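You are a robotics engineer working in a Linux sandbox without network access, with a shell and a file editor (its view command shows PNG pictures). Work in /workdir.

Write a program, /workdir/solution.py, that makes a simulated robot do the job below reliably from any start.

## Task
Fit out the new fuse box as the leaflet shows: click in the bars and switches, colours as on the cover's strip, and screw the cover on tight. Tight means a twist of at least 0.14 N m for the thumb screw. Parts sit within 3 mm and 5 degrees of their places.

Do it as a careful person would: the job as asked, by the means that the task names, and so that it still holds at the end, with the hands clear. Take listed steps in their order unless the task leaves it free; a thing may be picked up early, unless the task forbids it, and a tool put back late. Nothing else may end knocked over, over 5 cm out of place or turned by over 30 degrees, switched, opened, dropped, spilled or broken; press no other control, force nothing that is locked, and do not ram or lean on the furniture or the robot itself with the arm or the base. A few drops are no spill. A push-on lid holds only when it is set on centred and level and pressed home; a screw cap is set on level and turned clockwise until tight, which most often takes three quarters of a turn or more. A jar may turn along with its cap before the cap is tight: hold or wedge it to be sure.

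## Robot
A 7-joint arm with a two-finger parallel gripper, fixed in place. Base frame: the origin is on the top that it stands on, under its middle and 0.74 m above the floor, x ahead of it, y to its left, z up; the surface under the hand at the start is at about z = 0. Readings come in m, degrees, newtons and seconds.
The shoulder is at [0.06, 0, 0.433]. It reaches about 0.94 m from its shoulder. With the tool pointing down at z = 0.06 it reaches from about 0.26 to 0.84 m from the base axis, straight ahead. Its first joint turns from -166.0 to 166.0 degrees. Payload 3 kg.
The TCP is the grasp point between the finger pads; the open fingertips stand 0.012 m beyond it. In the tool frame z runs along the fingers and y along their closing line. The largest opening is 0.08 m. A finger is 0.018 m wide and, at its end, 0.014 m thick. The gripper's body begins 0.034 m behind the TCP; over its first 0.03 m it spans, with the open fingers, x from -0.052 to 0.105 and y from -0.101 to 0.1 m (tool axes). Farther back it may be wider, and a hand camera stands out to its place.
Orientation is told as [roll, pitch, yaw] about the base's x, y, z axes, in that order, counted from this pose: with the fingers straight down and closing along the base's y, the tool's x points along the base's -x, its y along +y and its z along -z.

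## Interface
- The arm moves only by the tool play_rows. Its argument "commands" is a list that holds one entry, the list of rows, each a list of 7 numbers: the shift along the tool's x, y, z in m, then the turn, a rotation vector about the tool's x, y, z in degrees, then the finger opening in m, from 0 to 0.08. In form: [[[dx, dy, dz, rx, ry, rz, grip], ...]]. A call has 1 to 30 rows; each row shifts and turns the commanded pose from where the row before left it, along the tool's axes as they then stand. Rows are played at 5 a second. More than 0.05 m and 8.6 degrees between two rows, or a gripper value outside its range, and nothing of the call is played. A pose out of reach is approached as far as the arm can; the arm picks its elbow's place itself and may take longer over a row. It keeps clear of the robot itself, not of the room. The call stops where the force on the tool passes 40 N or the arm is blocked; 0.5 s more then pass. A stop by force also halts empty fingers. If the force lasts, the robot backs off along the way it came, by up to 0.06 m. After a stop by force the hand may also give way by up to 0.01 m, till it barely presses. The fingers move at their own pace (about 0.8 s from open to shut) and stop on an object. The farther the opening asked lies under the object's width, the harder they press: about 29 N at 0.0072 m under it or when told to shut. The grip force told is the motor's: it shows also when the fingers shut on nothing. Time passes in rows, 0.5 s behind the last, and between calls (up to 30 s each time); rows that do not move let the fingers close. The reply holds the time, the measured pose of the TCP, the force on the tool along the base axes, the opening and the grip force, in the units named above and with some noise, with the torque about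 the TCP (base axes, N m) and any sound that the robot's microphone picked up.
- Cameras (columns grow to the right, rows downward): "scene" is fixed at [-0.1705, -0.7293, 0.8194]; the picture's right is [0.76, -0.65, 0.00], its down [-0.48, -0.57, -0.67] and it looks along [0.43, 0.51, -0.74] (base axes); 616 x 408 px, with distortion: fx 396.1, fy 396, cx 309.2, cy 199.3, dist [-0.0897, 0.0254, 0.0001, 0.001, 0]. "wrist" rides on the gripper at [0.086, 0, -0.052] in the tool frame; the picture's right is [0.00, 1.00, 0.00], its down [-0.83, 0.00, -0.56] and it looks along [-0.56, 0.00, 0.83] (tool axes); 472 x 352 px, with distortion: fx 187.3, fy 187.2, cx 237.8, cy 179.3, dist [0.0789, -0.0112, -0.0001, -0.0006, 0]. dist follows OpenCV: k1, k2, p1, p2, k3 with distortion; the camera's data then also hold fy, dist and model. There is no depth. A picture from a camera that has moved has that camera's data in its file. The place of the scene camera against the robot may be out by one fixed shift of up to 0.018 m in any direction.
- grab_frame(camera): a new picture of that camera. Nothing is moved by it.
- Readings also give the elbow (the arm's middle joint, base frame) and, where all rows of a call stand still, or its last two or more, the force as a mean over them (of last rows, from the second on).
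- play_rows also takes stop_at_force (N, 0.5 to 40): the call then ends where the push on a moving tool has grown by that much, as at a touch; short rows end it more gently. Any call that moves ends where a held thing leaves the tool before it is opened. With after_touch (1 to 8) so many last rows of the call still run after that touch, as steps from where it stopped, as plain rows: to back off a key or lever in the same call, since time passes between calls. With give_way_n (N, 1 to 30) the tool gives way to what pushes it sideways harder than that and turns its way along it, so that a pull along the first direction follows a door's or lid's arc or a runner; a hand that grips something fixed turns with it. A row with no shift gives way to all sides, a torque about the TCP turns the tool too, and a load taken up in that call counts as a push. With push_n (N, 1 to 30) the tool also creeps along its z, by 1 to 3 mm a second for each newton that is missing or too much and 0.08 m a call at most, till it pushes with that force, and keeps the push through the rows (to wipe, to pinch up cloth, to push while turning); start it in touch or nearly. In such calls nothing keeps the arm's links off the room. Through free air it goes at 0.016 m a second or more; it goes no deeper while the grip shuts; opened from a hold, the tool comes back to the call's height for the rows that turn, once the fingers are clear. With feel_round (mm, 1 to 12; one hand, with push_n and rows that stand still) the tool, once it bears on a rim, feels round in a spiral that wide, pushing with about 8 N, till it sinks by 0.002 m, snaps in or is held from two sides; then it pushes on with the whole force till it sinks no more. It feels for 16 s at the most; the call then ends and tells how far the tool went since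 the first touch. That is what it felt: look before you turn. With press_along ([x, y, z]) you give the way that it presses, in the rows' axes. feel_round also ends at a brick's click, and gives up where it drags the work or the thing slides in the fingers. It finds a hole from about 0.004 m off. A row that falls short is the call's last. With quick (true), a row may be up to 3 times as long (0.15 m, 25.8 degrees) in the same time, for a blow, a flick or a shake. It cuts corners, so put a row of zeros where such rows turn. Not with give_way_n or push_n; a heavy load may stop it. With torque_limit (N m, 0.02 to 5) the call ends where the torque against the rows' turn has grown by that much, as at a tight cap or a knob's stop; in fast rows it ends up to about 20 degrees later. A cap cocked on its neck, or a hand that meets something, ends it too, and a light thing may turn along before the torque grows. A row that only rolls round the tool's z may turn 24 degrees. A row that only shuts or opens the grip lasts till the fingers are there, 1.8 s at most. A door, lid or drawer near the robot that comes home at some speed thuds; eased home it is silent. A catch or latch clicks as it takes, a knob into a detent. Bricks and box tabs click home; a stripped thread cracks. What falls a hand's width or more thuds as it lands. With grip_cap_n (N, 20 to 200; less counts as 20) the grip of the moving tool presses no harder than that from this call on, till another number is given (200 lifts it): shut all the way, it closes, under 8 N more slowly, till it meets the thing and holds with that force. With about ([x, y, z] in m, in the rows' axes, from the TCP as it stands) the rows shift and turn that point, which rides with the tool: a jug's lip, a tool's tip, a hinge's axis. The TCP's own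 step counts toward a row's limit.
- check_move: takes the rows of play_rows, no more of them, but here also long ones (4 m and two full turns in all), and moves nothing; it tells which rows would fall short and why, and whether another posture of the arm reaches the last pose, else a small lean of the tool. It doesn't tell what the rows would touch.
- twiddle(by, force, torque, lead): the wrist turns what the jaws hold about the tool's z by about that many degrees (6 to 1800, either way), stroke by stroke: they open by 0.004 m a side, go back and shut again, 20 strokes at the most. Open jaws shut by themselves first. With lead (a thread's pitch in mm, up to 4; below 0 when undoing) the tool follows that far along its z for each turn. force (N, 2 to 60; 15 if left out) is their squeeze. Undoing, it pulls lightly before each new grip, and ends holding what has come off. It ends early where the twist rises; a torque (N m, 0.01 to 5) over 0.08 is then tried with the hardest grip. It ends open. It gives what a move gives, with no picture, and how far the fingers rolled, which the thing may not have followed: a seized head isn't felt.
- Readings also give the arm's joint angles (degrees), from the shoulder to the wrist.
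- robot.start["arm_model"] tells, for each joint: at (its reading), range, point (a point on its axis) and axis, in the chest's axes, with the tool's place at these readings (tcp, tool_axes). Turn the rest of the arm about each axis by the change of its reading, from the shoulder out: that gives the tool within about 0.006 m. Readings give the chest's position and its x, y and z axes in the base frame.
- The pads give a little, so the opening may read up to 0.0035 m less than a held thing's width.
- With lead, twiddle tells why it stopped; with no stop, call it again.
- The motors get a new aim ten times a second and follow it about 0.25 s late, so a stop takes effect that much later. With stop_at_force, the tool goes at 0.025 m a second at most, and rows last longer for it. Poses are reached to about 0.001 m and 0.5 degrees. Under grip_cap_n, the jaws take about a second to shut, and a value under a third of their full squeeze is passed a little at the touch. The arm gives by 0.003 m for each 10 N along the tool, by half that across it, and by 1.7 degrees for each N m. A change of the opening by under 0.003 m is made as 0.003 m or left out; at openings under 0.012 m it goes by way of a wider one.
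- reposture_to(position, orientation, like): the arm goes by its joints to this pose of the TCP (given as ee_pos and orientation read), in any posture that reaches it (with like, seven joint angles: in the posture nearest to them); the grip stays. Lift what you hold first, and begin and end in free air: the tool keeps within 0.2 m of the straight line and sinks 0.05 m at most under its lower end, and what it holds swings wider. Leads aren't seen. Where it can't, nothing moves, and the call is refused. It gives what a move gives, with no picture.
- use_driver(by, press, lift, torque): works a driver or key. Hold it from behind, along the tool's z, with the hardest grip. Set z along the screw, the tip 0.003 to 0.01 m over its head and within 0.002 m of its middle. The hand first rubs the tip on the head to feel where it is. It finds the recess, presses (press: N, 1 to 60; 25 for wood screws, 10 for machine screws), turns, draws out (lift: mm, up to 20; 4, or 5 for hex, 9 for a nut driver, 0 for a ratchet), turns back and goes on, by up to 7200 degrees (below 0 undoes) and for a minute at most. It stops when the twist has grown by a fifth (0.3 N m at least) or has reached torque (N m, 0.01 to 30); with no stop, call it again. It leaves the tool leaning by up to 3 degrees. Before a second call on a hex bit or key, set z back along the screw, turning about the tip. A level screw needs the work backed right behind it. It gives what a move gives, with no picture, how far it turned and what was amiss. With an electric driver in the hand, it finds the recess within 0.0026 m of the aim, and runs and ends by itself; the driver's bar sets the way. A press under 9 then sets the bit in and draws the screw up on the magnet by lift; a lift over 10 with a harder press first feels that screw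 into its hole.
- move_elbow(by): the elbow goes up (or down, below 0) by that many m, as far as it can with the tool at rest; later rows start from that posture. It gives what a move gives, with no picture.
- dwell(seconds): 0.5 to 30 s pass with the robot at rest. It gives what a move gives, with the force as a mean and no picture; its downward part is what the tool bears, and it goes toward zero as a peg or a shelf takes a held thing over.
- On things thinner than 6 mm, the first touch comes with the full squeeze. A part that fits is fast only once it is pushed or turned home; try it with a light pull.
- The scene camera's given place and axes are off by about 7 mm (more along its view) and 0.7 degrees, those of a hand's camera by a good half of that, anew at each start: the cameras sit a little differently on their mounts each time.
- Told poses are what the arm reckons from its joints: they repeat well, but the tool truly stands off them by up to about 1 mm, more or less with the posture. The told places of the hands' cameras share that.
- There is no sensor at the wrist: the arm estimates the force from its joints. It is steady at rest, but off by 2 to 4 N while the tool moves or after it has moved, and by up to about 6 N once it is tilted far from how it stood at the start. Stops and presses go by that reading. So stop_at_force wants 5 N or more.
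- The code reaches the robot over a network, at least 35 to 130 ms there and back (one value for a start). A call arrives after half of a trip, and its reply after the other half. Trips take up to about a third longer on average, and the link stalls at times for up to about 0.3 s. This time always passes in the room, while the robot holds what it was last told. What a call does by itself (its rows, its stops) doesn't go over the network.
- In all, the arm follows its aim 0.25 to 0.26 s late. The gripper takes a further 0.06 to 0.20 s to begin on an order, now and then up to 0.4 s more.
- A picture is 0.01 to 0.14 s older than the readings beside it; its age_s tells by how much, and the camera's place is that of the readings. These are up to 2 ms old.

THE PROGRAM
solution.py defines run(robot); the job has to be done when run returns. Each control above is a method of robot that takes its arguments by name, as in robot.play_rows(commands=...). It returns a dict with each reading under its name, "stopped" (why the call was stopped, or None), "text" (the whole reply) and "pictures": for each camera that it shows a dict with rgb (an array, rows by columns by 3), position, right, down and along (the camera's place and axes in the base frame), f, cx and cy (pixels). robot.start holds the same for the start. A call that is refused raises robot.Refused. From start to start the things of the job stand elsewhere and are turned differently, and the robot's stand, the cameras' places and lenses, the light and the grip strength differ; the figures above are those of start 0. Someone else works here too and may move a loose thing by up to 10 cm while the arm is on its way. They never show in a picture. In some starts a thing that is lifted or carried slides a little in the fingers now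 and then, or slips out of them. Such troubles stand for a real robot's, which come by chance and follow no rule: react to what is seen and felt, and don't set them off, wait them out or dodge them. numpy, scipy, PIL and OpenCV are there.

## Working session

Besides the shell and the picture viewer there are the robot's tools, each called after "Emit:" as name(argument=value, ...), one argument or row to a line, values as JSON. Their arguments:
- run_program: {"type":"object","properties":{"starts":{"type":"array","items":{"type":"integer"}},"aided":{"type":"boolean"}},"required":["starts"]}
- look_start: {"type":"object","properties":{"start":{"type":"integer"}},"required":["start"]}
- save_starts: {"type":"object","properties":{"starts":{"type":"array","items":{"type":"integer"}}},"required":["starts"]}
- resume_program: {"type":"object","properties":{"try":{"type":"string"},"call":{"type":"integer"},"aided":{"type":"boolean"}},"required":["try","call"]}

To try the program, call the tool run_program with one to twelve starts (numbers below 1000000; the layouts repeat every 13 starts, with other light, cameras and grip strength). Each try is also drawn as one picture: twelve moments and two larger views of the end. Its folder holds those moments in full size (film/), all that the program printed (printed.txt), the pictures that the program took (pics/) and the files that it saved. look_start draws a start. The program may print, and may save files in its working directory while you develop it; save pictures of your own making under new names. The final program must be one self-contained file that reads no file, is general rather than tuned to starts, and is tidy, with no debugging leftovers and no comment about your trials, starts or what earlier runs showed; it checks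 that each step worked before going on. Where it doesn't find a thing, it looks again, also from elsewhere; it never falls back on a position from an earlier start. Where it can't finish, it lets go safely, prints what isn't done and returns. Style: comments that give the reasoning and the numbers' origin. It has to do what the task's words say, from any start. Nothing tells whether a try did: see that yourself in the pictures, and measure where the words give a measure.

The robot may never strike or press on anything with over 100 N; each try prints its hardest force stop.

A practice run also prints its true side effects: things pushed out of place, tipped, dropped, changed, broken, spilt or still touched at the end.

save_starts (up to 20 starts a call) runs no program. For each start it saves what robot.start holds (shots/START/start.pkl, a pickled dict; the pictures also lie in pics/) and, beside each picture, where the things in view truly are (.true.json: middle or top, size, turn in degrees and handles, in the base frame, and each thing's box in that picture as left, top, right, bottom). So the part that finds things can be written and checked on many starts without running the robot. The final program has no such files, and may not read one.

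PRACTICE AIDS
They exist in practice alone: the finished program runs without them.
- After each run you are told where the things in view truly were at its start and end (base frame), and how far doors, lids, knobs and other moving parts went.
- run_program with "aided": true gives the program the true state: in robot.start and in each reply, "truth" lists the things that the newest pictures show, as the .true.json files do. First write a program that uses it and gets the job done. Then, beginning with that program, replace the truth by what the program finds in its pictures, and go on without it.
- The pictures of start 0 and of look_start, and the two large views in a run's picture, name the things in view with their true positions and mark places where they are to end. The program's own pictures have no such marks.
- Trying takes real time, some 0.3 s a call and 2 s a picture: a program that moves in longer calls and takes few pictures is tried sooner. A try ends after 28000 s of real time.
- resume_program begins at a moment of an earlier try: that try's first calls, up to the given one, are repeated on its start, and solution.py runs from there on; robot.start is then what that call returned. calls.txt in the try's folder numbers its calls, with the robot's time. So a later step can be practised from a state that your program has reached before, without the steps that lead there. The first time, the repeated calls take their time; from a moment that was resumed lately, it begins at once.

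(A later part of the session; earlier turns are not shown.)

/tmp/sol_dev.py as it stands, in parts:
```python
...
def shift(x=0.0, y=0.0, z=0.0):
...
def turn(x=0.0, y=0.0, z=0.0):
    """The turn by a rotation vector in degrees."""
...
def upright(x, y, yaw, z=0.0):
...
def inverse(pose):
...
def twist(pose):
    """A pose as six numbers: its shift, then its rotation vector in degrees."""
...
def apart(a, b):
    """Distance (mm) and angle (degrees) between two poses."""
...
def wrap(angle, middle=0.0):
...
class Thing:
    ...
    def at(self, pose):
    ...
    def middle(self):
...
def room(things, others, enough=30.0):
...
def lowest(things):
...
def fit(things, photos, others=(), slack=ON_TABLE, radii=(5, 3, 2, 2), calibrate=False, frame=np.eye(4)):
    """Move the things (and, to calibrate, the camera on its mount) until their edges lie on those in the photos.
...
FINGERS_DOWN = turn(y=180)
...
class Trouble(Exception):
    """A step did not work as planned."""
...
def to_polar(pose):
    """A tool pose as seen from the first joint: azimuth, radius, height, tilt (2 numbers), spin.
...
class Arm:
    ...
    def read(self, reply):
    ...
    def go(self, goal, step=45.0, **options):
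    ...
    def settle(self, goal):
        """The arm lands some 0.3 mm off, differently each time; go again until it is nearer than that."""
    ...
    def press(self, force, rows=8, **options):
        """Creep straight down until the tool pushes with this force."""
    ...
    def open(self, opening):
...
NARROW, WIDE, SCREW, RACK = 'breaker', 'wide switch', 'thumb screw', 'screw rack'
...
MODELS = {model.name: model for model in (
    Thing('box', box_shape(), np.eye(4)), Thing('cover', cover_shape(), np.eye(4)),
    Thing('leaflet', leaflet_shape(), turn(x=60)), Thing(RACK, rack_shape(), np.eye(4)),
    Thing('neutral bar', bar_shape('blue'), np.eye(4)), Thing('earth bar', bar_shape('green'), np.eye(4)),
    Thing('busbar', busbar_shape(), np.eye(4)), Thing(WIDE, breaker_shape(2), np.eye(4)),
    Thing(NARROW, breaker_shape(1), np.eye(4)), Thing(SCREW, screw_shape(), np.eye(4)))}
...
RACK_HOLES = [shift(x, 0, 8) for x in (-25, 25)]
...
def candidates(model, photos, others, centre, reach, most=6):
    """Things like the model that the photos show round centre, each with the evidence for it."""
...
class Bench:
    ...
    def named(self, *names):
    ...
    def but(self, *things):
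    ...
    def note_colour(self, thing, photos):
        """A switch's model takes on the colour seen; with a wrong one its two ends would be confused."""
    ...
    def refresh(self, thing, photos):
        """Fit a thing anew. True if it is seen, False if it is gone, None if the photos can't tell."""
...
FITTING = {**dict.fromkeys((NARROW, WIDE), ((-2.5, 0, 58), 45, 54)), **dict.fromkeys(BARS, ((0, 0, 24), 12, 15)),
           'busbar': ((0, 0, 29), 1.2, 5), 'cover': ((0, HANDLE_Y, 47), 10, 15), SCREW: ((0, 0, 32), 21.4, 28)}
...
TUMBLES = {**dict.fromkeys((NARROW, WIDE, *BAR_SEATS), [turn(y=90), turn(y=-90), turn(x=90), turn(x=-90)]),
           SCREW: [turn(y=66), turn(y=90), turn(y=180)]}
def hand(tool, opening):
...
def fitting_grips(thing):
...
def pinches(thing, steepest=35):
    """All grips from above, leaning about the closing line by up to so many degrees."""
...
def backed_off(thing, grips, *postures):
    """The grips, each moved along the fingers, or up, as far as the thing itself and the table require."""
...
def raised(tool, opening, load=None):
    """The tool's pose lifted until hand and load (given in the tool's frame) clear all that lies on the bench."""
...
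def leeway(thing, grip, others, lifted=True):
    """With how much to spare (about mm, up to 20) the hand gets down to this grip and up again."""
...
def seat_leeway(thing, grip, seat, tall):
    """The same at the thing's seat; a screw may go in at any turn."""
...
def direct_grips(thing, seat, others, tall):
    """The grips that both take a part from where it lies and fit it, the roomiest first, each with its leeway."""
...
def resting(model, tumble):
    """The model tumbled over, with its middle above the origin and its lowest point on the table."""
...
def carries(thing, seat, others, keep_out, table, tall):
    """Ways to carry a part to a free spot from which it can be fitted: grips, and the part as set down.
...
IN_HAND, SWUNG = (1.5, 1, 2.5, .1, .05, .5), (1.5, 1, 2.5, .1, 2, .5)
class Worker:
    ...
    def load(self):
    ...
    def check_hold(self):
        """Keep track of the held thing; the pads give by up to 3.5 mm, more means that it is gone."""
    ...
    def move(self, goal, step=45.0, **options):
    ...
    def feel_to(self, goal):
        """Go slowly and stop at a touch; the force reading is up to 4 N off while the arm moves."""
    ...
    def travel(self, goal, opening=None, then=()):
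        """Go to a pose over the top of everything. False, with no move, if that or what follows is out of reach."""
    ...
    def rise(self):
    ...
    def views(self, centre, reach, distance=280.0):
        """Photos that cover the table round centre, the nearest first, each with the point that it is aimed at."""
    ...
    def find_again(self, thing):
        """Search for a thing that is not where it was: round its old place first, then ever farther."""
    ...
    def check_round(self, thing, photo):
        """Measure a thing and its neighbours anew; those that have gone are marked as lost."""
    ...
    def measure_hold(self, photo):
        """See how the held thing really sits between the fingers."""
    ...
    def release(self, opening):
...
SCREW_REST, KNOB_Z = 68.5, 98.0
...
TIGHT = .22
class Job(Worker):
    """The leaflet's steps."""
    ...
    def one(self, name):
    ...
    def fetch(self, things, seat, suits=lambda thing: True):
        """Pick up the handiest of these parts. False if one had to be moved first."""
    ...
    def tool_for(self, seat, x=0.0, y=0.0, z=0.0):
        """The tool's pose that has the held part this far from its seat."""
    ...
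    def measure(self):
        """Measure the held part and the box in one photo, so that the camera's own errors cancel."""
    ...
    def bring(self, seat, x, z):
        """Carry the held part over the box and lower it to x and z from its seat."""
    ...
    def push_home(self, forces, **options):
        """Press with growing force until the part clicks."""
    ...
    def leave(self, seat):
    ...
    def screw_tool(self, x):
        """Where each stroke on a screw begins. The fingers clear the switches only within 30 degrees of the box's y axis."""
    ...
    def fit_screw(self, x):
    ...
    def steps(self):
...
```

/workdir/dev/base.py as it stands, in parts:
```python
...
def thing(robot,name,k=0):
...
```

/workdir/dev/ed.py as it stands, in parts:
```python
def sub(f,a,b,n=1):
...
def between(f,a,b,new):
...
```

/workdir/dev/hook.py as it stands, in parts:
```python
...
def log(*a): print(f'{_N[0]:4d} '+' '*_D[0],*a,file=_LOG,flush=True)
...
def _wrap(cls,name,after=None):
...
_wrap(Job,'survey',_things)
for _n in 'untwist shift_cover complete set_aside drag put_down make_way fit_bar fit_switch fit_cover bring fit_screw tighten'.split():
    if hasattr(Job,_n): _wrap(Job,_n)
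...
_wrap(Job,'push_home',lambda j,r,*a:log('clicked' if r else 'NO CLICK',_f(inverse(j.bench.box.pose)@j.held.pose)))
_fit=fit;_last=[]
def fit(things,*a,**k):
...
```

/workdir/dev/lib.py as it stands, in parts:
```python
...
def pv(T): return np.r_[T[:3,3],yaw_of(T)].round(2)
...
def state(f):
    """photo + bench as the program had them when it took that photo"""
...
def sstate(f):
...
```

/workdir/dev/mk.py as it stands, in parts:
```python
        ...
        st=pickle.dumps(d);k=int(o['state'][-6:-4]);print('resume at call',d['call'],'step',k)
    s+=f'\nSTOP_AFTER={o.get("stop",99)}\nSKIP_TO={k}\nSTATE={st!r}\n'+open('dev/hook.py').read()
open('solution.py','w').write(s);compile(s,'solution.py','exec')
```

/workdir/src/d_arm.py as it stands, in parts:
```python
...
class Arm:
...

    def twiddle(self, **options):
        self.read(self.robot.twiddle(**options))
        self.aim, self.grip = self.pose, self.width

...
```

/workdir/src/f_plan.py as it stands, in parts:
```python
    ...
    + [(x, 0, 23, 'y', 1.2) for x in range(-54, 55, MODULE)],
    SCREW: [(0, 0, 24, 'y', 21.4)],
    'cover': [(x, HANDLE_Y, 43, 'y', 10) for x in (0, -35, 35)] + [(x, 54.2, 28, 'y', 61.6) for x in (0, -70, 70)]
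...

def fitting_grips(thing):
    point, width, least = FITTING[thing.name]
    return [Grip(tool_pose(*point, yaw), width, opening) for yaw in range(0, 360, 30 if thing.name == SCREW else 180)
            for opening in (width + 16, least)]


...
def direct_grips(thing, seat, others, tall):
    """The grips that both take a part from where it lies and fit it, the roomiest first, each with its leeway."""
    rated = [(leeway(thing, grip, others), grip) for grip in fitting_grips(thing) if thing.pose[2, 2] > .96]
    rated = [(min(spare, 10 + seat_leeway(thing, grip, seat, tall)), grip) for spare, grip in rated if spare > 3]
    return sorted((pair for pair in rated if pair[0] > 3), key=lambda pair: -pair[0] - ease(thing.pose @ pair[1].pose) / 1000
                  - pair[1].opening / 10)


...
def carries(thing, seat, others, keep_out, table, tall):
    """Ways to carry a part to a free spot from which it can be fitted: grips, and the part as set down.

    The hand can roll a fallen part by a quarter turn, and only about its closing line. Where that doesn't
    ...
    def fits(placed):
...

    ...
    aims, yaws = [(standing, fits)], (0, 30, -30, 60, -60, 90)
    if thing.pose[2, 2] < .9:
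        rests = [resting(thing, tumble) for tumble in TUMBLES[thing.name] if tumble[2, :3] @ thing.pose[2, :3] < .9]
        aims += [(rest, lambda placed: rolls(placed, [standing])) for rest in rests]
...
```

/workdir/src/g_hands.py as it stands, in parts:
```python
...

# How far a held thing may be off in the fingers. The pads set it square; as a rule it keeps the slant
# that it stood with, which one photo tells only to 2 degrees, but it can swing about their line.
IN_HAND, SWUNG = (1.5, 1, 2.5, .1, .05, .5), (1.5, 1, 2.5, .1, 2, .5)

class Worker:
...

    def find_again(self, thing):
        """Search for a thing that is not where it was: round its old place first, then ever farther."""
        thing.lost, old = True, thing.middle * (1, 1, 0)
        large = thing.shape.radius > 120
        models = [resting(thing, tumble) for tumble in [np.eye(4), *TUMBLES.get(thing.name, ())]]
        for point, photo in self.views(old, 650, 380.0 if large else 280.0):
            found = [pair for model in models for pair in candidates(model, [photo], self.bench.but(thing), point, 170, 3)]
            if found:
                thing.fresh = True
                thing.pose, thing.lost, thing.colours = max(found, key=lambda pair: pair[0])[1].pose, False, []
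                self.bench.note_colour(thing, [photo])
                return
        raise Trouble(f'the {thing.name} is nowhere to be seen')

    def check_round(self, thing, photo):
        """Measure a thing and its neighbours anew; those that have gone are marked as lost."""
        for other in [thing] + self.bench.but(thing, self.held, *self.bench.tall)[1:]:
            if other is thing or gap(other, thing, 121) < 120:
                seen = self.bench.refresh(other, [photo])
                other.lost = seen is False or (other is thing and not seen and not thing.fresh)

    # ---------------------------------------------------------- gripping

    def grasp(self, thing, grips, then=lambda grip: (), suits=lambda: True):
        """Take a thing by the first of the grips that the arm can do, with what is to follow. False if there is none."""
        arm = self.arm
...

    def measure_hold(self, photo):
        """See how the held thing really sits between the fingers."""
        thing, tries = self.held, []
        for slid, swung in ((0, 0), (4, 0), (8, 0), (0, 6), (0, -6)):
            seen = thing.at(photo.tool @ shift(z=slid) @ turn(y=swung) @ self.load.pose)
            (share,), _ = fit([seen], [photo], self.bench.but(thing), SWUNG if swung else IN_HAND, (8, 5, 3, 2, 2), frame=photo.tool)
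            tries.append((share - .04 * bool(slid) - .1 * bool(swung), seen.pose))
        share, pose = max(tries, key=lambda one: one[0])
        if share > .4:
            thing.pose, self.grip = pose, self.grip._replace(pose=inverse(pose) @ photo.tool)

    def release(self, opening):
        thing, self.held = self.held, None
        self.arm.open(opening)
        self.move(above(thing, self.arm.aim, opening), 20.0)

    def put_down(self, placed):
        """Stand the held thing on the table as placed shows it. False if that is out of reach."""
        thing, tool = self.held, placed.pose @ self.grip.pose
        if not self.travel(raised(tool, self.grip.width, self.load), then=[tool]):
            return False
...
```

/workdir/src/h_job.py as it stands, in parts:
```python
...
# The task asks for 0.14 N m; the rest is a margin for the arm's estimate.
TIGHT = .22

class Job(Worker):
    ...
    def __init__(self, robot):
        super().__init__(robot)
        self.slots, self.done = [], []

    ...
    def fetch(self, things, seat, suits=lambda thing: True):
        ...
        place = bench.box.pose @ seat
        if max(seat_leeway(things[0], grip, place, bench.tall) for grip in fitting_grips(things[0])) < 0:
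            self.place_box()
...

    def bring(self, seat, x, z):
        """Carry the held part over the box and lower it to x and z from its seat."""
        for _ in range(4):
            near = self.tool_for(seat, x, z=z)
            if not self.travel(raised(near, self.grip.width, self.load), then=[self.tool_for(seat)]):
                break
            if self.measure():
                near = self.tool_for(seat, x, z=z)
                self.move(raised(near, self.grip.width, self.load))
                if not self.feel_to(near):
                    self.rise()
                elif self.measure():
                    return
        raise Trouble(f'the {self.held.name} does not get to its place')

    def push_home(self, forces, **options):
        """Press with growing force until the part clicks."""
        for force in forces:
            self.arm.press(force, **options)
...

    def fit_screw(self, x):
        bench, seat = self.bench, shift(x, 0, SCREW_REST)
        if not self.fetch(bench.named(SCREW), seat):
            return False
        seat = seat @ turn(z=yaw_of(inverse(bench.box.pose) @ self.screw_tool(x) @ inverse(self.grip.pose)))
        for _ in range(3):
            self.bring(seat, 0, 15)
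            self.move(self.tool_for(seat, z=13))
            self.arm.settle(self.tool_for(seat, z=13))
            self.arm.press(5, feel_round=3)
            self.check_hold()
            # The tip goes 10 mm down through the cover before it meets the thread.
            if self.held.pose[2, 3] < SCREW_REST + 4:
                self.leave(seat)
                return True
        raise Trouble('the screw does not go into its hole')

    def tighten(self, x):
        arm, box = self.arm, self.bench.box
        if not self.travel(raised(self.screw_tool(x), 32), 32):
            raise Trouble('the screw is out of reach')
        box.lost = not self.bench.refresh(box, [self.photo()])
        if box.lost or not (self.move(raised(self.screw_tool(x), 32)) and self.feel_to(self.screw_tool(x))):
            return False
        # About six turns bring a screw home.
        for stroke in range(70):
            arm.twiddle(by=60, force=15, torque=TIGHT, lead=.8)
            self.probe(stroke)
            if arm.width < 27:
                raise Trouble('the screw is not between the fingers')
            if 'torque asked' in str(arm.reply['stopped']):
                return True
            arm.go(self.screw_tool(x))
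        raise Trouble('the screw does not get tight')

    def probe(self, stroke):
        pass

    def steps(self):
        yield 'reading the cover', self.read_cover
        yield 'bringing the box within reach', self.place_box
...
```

```bash
cd /workdir/dev; cat > e_.py <<'EOF'
from ed import *
# --- tightening
between('h','    def fit_screw(self, x):','    def steps(self):','''    def fit_screw(self, x):
        bench, seat = self.bench, shift(x, 0, SCREW_REST)
        if not self.fetch(bench.named(SCREW), seat):
            return False

        def merit(seat):
            placed = self.held.at(bench.box.pose @ seat)
            return (min(leeway(placed, self.grip._replace(opening=FITTING[SCREW][2]), [bench.box, *bench.tall]), 10)
                    - abs(wrap(to_polar(self.tool_for(seat))[5] - to_polar(self.screw_tool(x))[5], 0)) / 100)

        seat = max((seat @ turn(z=yaw) for yaw in range(0, 360, 15)), key=merit)
        for _ in range(3):
            self.bring(seat, 0, 15)
            self.move(self.tool_for(seat, z=13))
            self.arm.settle(self.tool_for(seat, z=13))
            self.arm.press(5, feel_round=3)
            self.check_hold()
            # The tip goes 10 mm down through the cover before it meets the thread.
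            if self.held.pose[2, 3] < SCREW_REST + 4:
                self.leave(seat)
                return True
        raise Trouble('the screw does not go into its hole')

    def tighten(self, x):
        arm, box = self.arm, self.bench.box
        if not self.travel(raised(self.screw_tool(x), 32), 32):
            raise Trouble('the screw is out of reach')
        box.lost = not self.bench.refresh(box, [self.photo()])
        if box.lost or not (self.move(raised(self.screw_tool(x), 32)) and self.feel_to(self.screw_tool(x))):
            return False
        # Six turns of 0.8 mm bring a screw home. Most of that needs no feel, and plain rows are quicker.
        while self.strokes[x] < 27:
            self.strokes[x] += 3
            arm.spin(60, 3)
            arm.go(self.screw_tool(x))
        tight = slipped = 0
        for _ in range(40):
            # The fingers slip at about 0.22 N m, weak ones sooner; then less is asked.
            arm.twiddle(by=60, force=40, torque=TIGHT[slipped > 1], lead=.8)
            if arm.width < 27:
                raise Trouble('the screw is not between the fingers')
            reached = 'torque asked' in str(arm.reply['stopped'])
            tight, slipped = tight + reached, slipped + (not reached and arm.reply['strokes'] > 1)
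            # The arm's estimate of the twist is rough, so it has to show twice.
            if tight > 1:
                return True
            arm.go(self.screw_tool(x))
        raise Trouble('the screw does not get tight')

''')
sub('h',"TIGHT = .22","TIGHT = .2, .16")
sub('h',"self.slots, self.done = [], []","self.slots, self.done, self.strokes = [], [], collections.Counter()")
sub('d','''    def twiddle(self''','''    def spin(self, angle, strokes):
        """Turn a knob clockwise: shut, roll, open and roll back, so many times."""
        def rows(opening, roll):
            return [[0, 0, 0, 0, 0, step, opening / 1000] for step in (0, *[roll / 3] * 3, 0)]
        self.read(self.robot.play_rows(commands=[(rows(12, angle) + rows(self.grip, -angle)) * strokes]))
        self.aim = self.pose

    def twiddle(self''')
# --- the hold
between('g','    def measure_hold(self','    def release(self','''    def measure_hold(self, photo):
        """See how the held thing really sits between the fingers."""
        def attempt(pose, slack, doubt=0.0):
            seen = self.held.at(photo.tool @ pose)
            (share,), _ = fit([seen], [photo], self.bench.but(self.held), slack, (8, 5, 3, 2, 2), frame=photo.tool)
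            return share - doubt, inverse(photo.tool) @ seen.pose

        known = self.load.pose
        tries = [attempt(shift(z=slid) @ known, SLID, .01 * slid) for slid in (0, 4, 8)]
        tries += [attempt(turn(y=swung) @ known, SWUNG, .1) for swung in (6, -6)]
        if self.held.name in (NARROW, WIDE) and known[2, 2] < -.9:
            tries.append(attempt(known @ turn(z=180), SLID, .15))
        share, pose = max(tries, key=lambda one: one[0])
        if share > .4:
            # One photo tells the range only to 1 %, which would show as a sideways error, too.
            if abs(pose[2, 3] - known[2, 3]) < 2 and apart(pose, known)[1] < 3:
                pose = attempt(known, STEADY)[1]
            self.held.pose, self.grip = photo.tool @ pose, self.grip._replace(pose=inverse(pose))

''')
sub('g','IN_HAND, SWUNG = (1.5, 1, 2.5, .1, .05, .5), (1.5, 1, 2.5, .1, 2, .5)','STEADY, SLID, SWUNG = (1.5, 1, .1, .1, .05, .5), (1.5, 1, 2.5, .1, .05, .5), (1.5, 1, 2.5, .1, 2, .5)')
sub('g','''# How far a held thing may be off in the fingers. The pads set it square; as a rule it keeps the slant
# that it stood with, which one photo tells only to 2 degrees, but it can swing about their line.''','''# How far a held thing may be off in the fingers. The pads set it square; as a rule it keeps the height
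# and the slant that it stood with, but it can slide down, or swing about their line.''')
between('h','    def bring(self','    def push_home(self','''    def bring(self, seat, x, z):
        """Carry the held part over the box and lower it to x and z from its seat."""
        def as_planned():
            return (self.measure() and apart(near, self.tool_for(seat, x, z=z))[1] < 12
                    and room(hand(self.tool_for(seat), self.grip.width), [self.bench.box], 1) > .3)

        for _ in range(4):
            near = self.tool_for(seat, x, z=z)
            if not self.travel(raised(near, self.grip.width, self.load), then=[self.tool_for(seat)]):
                break
            if as_planned():
                near = self.tool_for(seat, x, z=z)
                self.move(raised(near, self.grip.width, self.load))
                if self.feel_to(near) and as_planned():
                    return
        raise Trouble(f'the {self.held.name} does not get to its place')

''')
# --- fallen screws
sub('f','''def fitting_grips(thing):
''','''def fitting_grips(thing):
    if thing.name == SCREW and thing.pose[2, 2] < .9:
        # A fallen screw is taken with the hand leaning over its knob; it goes in with a lean of up to 47 degrees.
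        return list(backed_off(thing, [grip for grip in pinches(thing, 52) if grip.pose[2, 2] < -.68]))
''')
sub('f',"for grip in fitting_grips(thing) if thing.pose[2, 2] > .96]","for grip in fitting_grips(thing) if thing.pose[2, 2] > .96 or thing.name == SCREW]")
sub('f','''    if thing.pose[2, 2] < .9:
        rests''','''    if thing.name == SCREW:
        aims, yaws = [(resting(thing, tumble), fits) for tumble in TUMBLES[SCREW][:2]], range(0, 360, 45)
    elif thing.pose[2, 2] < .9:
        rests''')
sub('h',"if max(seat_leeway(things[0], grip, place, bench.tall) for grip in fitting_grips(things[0])) < 0:","model = MODELS[things[0].name]\n        if max(seat_leeway(model, grip, place, bench.tall) for grip in fitting_grips(model)) < 0:")
between('g','    def find_again(self','    def check_round(self','''    def find_again(self, thing):
        """Search for a thing that is not where it was: round its old place first, then ever farther.

        Returns the photo that shows it."""
        bench, old = self.bench, thing.middle * (1, 1, 0)
        tumbles, thing.lost = [np.eye(4), *TUMBLES.get(thing.name, ())], True
        if thing.name == SCREW:
            # A screw stands only in its rack, which may have been moved with it.
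            tumbles, rack = tumbles[1:], bench.named(RACK)[0]
            photo = self.find_again(rack)
            for hole in RACK_HOLES:
                thing.pose = rack.pose @ hole
                if room([thing], bench.but(rack), 1) > 0 and bench.refresh(thing, [photo]):
                    thing.lost = False
                    return photo
        for point, photo in self.views(old, 650, 380.0 if thing.shape.radius > 120 else 280.0):
            found = [pair for tumble in tumbles for pair in candidates(resting(thing, tumble), [photo], bench.but(thing), point, 170, 3)]
            if found:
                thing.pose, thing.colours = max(found, key=lambda pair: pair[0])[1].pose, []
                thing.lost, thing.fresh = False, True
                bench.note_colour(thing, [photo])
                return photo
        raise Trouble(f'the {thing.name} is nowhere to be seen')

''')
EOF
python e_.py; grep -n "strokes" /workdir/runs/024_start15/log.txt | head -1 | cut -c1-300; cat t22.py | head -30
```

```text
110: 127   > twiddle {'by': 60, 'force': 15, 'torque': 0.22, 'lead': 0.8} [632.9 303.5  98.2] F [-2.3, 0.1, 0.6] w 32.8   orientation: [0.0, 0.0, 11.8] | ft_torque: [-0.09, -0.33, 0.06] | fingers rolled: 60.0 | strokes: 1
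from lib import *
import sys,re
for run in sys.argv[1:]:
  L=open(f'/workdir/runs/{run}/log.txt').read().split('\n');col=None;cols={}
  for l in L:
      m=re.search(r'fit_switch \[(\w+)',l)
      if m: col=m.group(1)
      if l.endswith('photo'): cols[int(l.split()[0])]=col
  prev=None
  for f in sorted(glob.glob(f'/workdir/runs/{run}/p0*.pkl')):
    if 'state' not in pickle.load(open(f,'rb')): continue
    ph,b=state(f)
    if not b.held: prev=None;continue
    if prev is None: prev=b.grip.pose
    t=b.held
    if abs(prev[2,2])<.99: continue
    if t.name in (NARROW,WIDE): t.shape=breaker_shape(1+(t.name==WIDE),cols[int(f[-8:-4])])
    out=[]
    for sl in ((1.5,1,2.5,.1,.05,.5),(1.5,1,.1,.1,.05,.5)):
        seen=t.at(ph.tool@inverse(prev));T=seen.pose
        (s,),(c,)=fit([seen],[ph],b.but(t),sl,(8,5,3,2,2),frame=ph.tool)
        out.append(f'{s:.2f} {int(c):3d} {(ph.tool[:3,:3].T@(seen.pose[:3,3]-T[:3,3])).round(1)}')
    print(f[-8:-4],t.name[:7],cols[int(f[-8:-4])] if t.name in (NARROW,WIDE) else '',*out)
```

```bash
cd /workdir/dev; cat > e_.py <<'EOF'
from ed import *
sub('h',"abs(wrap(to_polar(self.tool_for(seat))[5] - to_polar(self.screw_tool(x))[5], 0)) / 100","abs(to_polar(self.tool_for(seat))[5] - to_polar(self.screw_tool(x))[5]) / 100")
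sub('h',"arm.reply['strokes'] > 1","arm.reply.get('strokes', 1) > 1")
sub('dev/hook.py',"_fit=fit;","_wrap(Job,'tighten',lambda j,r,*a:(j.rise(),j.photo(),log('tight',r,list(j.arm.reply))))\n_fit=fit;")
sub('dev/hook.py'," fit_screw tighten'"," fit_screw'")
EOF
python e_.py
cat > t23.py <<'EOF'
from lib import *
class R: pass
def job(b,tb=None):
    j=Job.__new__(Job);j.bench=b;j.table=tb;j.held=getattr(b,'held',None);j.grip=getattr(b,'grip',None);return j
n=0
for f in sorted(glob.glob('/workdir/runs/022_start15/p0*.pkl'))[20::4]:
    if 'state' not in pickle.load(open(f,'rb')): continue
    ph,b=state(f)
    if not b.held: continue
    j=job(b);g=b.grip.pose;t=time.time();j.measure_hold(ph)
    print(f[-8:-4],b.held.name,twist(g@FINGERS_DOWN).round(1),twist(j.grip.pose@FINGERS_DOWN).round(1),round(time.time()-t,1))
b,tb=sstate('/workdir/runs/022_start15/s17.pkl')
print([t.name for t in b.things])
rng=np.random.default_rng(0);scr=b.named(SCREW)[0];rack=b.named(RACK)[0]
for k in range(12):
    tm=TUMBLES[SCREW][k%3]
    while True:
        p=rack.middle[:2]+rng.normal(0,60,2);scr.pose=upright(*p,rng.uniform(0,360))@resting(MODELS[SCREW],tm).pose
        if room([scr],b.but(scr),1)>0: break
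    t=time.time();seat=b.box.pose@shift(-133,0,SCREW_REST)
    g=direct_grips(scr,seat,b.but(scr),b.tall)
    out=[(round(s),twist(x.pose@FINGERS_DOWN).round()) for s,x in g[:1]]
    if not g:
        w=next(carries(scr,seat,b.but(scr),(),tb,b.tall),None);out=w and ('carry',twist(w[1].pose).round())
    print(k%3,p.round(),out,round(time.time()-t,1))
EOF
OMP_NUM_THREADS=1 python t23.py
```

```text
0116 earth bar [  -0.6   -1.    23.6    0.3    0.2 -179.7] [  -0.9   -0.3   23.6    0.3    0.2 -179.8] 0.1
0141 busbar [  -0.1   -0.2   28.5    0.3   -0.3 -180. ] [  -0.8   -0.3   28.4    0.3   -0.3 -180. ] 0.2
0208 breaker [ -2.8   0.2  57.2  -0.3   0.2 179.8] [ -2.6  -0.3  57.3  -0.3   0.1 179.9] 0.4
0241 breaker [ -0.4  -0.2  60.8  -0.5   0.5 179.9] [  -0.4   -0.2   60.7    0.5   -0.5 -180. ] 0.4
0306 breaker [-0.1  0.3 49.7 -8.2  7.7 89.6] [-0.1  0.3 49.8 -8.2  7.7 89.3] 0.2
0369 breaker [-4.   0.1 59.2  0.2  0.   0.3] [-4.   0.1 59.2  0.2  0.   0.3] 0.4
0402 breaker [-2.6  0.3 58.2  0.2  5.1  0.3] [-2.6  0.3 58.2  0.2  5.1  0.3] 0.4
0433 breaker [ -1.   -0.7  58.3  -0.2  -0.3 179.8] [ -0.7  -0.3  58.3  -0.1  -0.3 179.9] 0.5
0466 breaker [  -0.6   -0.8   58.     0.1    0.5 -179.5] [  -1.1    0.1   58.     0.1    0.5 -179.4] 0.5
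0491 breaker [  -2.7    0.1   57.2   -0.3    0.3 -179.9] [  -2.7    0.    57.2   -0.3    0.3 -179.7] 0.5
0523 breaker [  -1.8   -0.9   57.8   -0.3    0.5 -179.6] [  -2.    -0.1   57.7   -0.3    0.5 -179.5] 0.5
0585 breaker [  0.2   1.5  50.8 -31.6  31.3  86.2] [ -0.2   2.5  50.  -31.7  31.2  85.7] 0.1
0650 breaker [ -1.4   0.6  59.8  -0.3   0.3 179.9] [ -1.4   0.   59.9  -0.4   0.3 179.7] 0.6
0709 cover [ -1.  -46.1  48.8  -0.1   0.4 179.8] [ -1.3 -46.   48.8  -0.1   0.5 179.9] 1.2
['box', 'leaflet', 'screw rack', 'thumb screw', 'thumb screw']
0 [684.  10.] ('carry', array([683.,  -3.,   2., -49.,  53.,  75.])) 0.7
1 [530. -84.] ('carry', array([ 540.,  -76.,    2.,   78.,   29., -120.])) 0.1
2 [466. -60.] None 0.0
0 [630.  16.] ('carry', array([659.,   3.,   2., -49.,  53.,  75.])) 0.7
1 [550. -74.] ('carry', array([ 561.,  -96.,    2.,   78.,   29., -120.])) 0.1
2 [545. -59.] None 0.0
0 [ 695. -122.] None 0.5
1 [686.   0.] ('carry', array([695., -10.,   2., -73.,  34., 113.])) 0.4
2 [587.  41.] None 0.0
0 [714.  32.] ('carry', array([722.,  22.,   2., -73.,  34., 113.])) 0.4
1 [533. -47.] ('carry', array([534., -64.,   2.,  54.,  50., -83.])) 0.3
2 [528. -23.] None 0.0
```

```bash
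cd /workdir/dev; cat > t24.py <<'EOF'
from lib import *
b,tb=sstate('/workdir/runs/022_start15/s17.pkl')
scr=b.named(SCREW)[0];rack=b.named(RACK)[0];seat=b.box.pose@shift(-133,0,SCREW_REST)
print(pv(rack.pose),pv(b.box.pose))
for tm in TUMBLES[SCREW][:2]:
  for yaw in range(0,360,60):
    scr.pose=upright(530,-84,yaw)@resting(MODELS[SCREW],tm).pose
    G=fitting_grips(scr)
    print(yaw,len(G),[(round(math.degrees(math.acos(-g.pose[2,2]))),round(leeway(scr,g,b.but(scr))),round(seat_leeway(scr,g,seat,b.tall))) for g in G[:10]])
scr.pose=upright(530,-84,0)@resting(MODELS[SCREW],TUMBLES[SCREW][2]).pose
for tm in TUMBLES[SCREW][:2]:
    post=resting(scr,tm);G=[g for g in pinches(scr,52) if max((o.pose@g.pose)[2,2] for o in (scr,post))<-.6];print(len(G),len(list(backed_off(scr,G,post))))
EOF
OMP_NUM_THREADS=1 python t24.py
```

```text
[605.74 -46.77  -0.    40.04] [ 534.72  213.35    0.2  -139.79]
0 9 [(45, 8, 20), (45, -9, 4), (40, 4, 20), (40, -12, 4), (35, -5, 20), (30, -17, 20), (25, -25, 20), (20, -29, 20), (15, -29, 20)]
60 9 [(45, 8, 20), (45, -12, 4), (40, 4, 20), (40, -12, 4), (35, -5, 20), (30, -11, 20), (25, -14, 20), (20, -16, 20), (15, -19, 20)]
120 9 [(45, 9, 20), (45, -4, 4), (40, 16, 20), (40, -18, 4), (35, 17, 20), (30, 16, 20), (25, -3, 20), (20, -26, 20), (15, -33, 20)]
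180 9 [(45, 9, 20), (45, 17, 4), (40, 9, 20), (40, 20, 4), (35, 9, 20), (30, 9, 20), (25, 9, 20), (20, 9, 20), (15, 9, 20)]
240 9 [(45, -8, 20), (45, 17, 4), (40, -7, 20), (40, 20, 4), (35, -7, 20), (30, -7, 20), (25, -7, 20), (20, -6, 20), (15, -8, 20)]
300 9 [(45, 7, 20), (45, 7, 4), (40, 13, 20), (40, 13, 4), (35, 13, 20), (30, 10, 20), (25, 6, 20), (20, -1, 20), (15, 12, 20)]
0 2 [(45, -30, 20), (40, -29, 20)]
60 2 [(45, -16, 20), (40, -19, 20)]
120 2 [(45, -24, 20), (40, -32, 20)]
180 2 [(45, 9, 20), (40, 9, 20)]
240 2 [(45, -6, 20), (40, -8, 20)]
300 2 [(45, -4, 20), (40, 8, 20)]
0 0
6 0
```

```bash
cd /workdir/dev; cat > e_.py <<'EOF'
from ed import *
sub('f',"SCREW: [(0, 0, 24, 'y', 21.4)],","SCREW: [(0, 0, 24, 'y', 21.4), (0, 0, 6, 'y', 5)],")
sub('f',"if grip.pose[2, 2] < -.68]))","if grip.pose[2, 2] < -.68 and grip.width > 20]))")
EOF
python e_.py; OMP_NUM_THREADS=1 python t23.py | tail -12; cd ..; python dev/mk.py
```

```text
0 [684.  10.] ('carry', array([683.,  -3.,   2., -49.,  53.,  75.])) 0.8
1 [530. -84.] ('carry', array([ 540.,  -76.,    2.,   78.,   29., -120.])) 0.1
2 [466. -60.] None 0.0
0 [630.  16.] ('carry', array([659.,   3.,   2., -49.,  53.,  75.])) 0.8
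1 [550. -74.] ('carry', array([ 561.,  -96.,    2.,   78.,   29., -120.])) 0.1
2 [545. -59.] None 0.0
0 [ 695. -122.] None 0.6
1 [686.   0.] ('carry', array([695., -10.,   2., -73.,  34., 113.])) 0.4
2 [587.  41.] None 0.0
0 [714.  32.] ('carry', array([722.,  22.,   2., -73.,  34., 113.])) 0.5
1 [533. -47.] ('carry', array([512., -57.,   2., -73.,  34., 113.])) 0.3
2 [528. -23.] None 0.0
```

```bash
cd /workdir/dev; cat > t24.py <<'EOF'
from lib import *
b,tb=sstate('/workdir/runs/022_start15/s17.pkl')
scr=b.named(SCREW)[0]
scr.pose=upright(530,-84,0)@resting(MODELS[SCREW],TUMBLES[SCREW][2]).pose
post=resting(scr,TUMBLES[SCREW][1]);G=[g for g in pinches(scr,52) if max((o.pose@g.pose)[2,2] for o in (scr,post))<-.6]
for g in G:
  for back in (0,4,8,12):
    tools=[o.pose@g.pose@shift(z=-back) for o in (scr,post)]
    print(g.width,back,[[round(lowest([p]),1) for p in hand(t,g.opening)] for t in tools],room(hand(tools[0],g.opening),[scr],3))
EOF
OMP_NUM_THREADS=1 python t24.py | tail -24
```

```text
5 0 [[np.float64(8.0), np.float64(15.6)], [np.float64(-3.8), np.float64(-47.8)]] -1.2115764617919922
5 4 [[np.float64(11.1), np.float64(18.7)], [np.float64(-1.2), np.float64(-45.2)]] 1.0865554809570312
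5 8 [[np.float64(14.2), np.float64(21.7)], [np.float64(1.3), np.float64(-42.6)]] 3
5 12 [[np.float64(17.2), np.float64(24.8)], [np.float64(3.9), np.float64(-40.1)]] 3
5 0 [[np.float64(8.0), np.float64(-18.4)], [np.float64(-3.8), np.float64(-7.2)]] -1.2115764617919922
5 4 [[np.float64(11.1), np.float64(-15.4)], [np.float64(-1.2), np.float64(-4.6)]] 1.0865554809570312
5 8 [[np.float64(14.2), np.float64(-12.3)], [np.float64(1.3), np.float64(-2.0)]] 3
5 12 [[np.float64(17.2), np.float64(-9.3)], [np.float64(3.9), np.float64(0.5)]] 3
5 0 [[np.float64(8.2), np.float64(10.3)], [np.float64(-4.0), np.float64(-39.4)]] -1.0028448104858398
5 4 [[np.float64(11.0), np.float64(13.1)], [np.float64(-1.2), np.float64(-36.6)]] 0.9232597351074219
5 8 [[np.float64(13.8), np.float64(15.9)], [np.float64(1.6), np.float64(-33.7)]] 2.9997739791870117
5 12 [[np.float64(16.6), np.float64(18.8)], [np.float64(4.4), np.float64(-30.9)]] 3
5 0 [[np.float64(8.2), np.float64(-27.2)], [np.float64(-4.0), np.float64(-1.9)]] -1.0028448104858398
5 4 [[np.float64(11.0), np.float64(-24.4)], [np.float64(-1.2), np.float64(0.9)]] 0.9232597351074219
5 8 [[np.float64(13.8), np.float64(-21.5)], [np.float64(1.6), np.float64(3.7)]] 2.9997739791870117
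5 12 [[np.float64(16.6), np.float64(-18.7)], [np.float64(4.4), np.float64(6.6)]] 3
5 0 [[np.float64(8.4), np.float64(5.0)], [np.float64(-4.2), np.float64(-30.6)]] -0.763432502746582
5 4 [[np.float64(11.0), np.float64(7.6)], [np.float64(-1.1), np.float64(-27.6)]] 0.9632987976074219
5 8 [[np.float64(13.5), np.float64(10.2)], [np.float64(2.0), np.float64(-24.5)]] 2.951749801635742
5 12 [[np.float64(16.1), np.float64(12.7)], [np.float64(5.0), np.float64(-21.5)]] 3
5 0 [[np.float64(8.4), np.float64(-35.6)], [np.float64(-4.2), np.float64(3.4)]] -0.763432502746582
5 4 [[np.float64(11.0), np.float64(-33.0)], [np.float64(-1.1), np.float64(6.5)]] 0.9632987976074219
5 8 [[np.float64(13.5), np.float64(-30.4)], [np.float64(2.0), np.float64(9.6)]] 2.951749801635742
5 12 [[np.float64(16.1), np.float64(-27.9)], [np.float64(5.0), np.float64(12.6)]] 3
```

```bash
cd /workdir/dev; cat > e_.py <<'EOF'
from ed import *
sub('f','''range(0, 360, 45)
    elif''','''range(0, 360, 45)
        # From its head the hand can't roll a screw on to its side, but past the point where it topples.
        aims.append((resting(thing, turn(y=115)), lambda placed: thing.pose[2, 2] < -.9))
    elif''')
EOF
python e_.py; OMP_NUM_THREADS=1 python t23.py | tail -12; cd ..; python dev/mk.py
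```

```text
0 [684.  10.] ('carry', array([683.,  -3.,   2., -49.,  53.,  75.])) 0.9
1 [530. -84.] ('carry', array([ 540.,  -76.,    2.,   78.,   29., -120.])) 0.1
2 [466. -60.] ('carry', array([458., -50.,  22.,  49., 107., -32.])) 0.1
0 [630.  16.] ('carry', array([659.,   3.,   2., -49.,  53.,  75.])) 0.9
1 [550. -74.] ('carry', array([ 561.,  -96.,    2.,   78.,   29., -120.])) 0.1
2 [545. -59.] None 0.2
0 [ 695. -122.] None 0.7
1 [686.   0.] ('carry', array([695., -10.,   2., -73.,  34., 113.])) 0.4
2 [587.  41.] None 0.2
0 [714.  32.] ('carry', array([722.,  22.,   2., -73.,  34., 113.])) 0.5
1 [533. -47.] ('carry', array([512., -57.,   2., -73.,  34., 113.])) 0.4
2 [528. -23.] ('carry', array([497., -66.,  22., -83.,  90.,  53.])) 0.4
```

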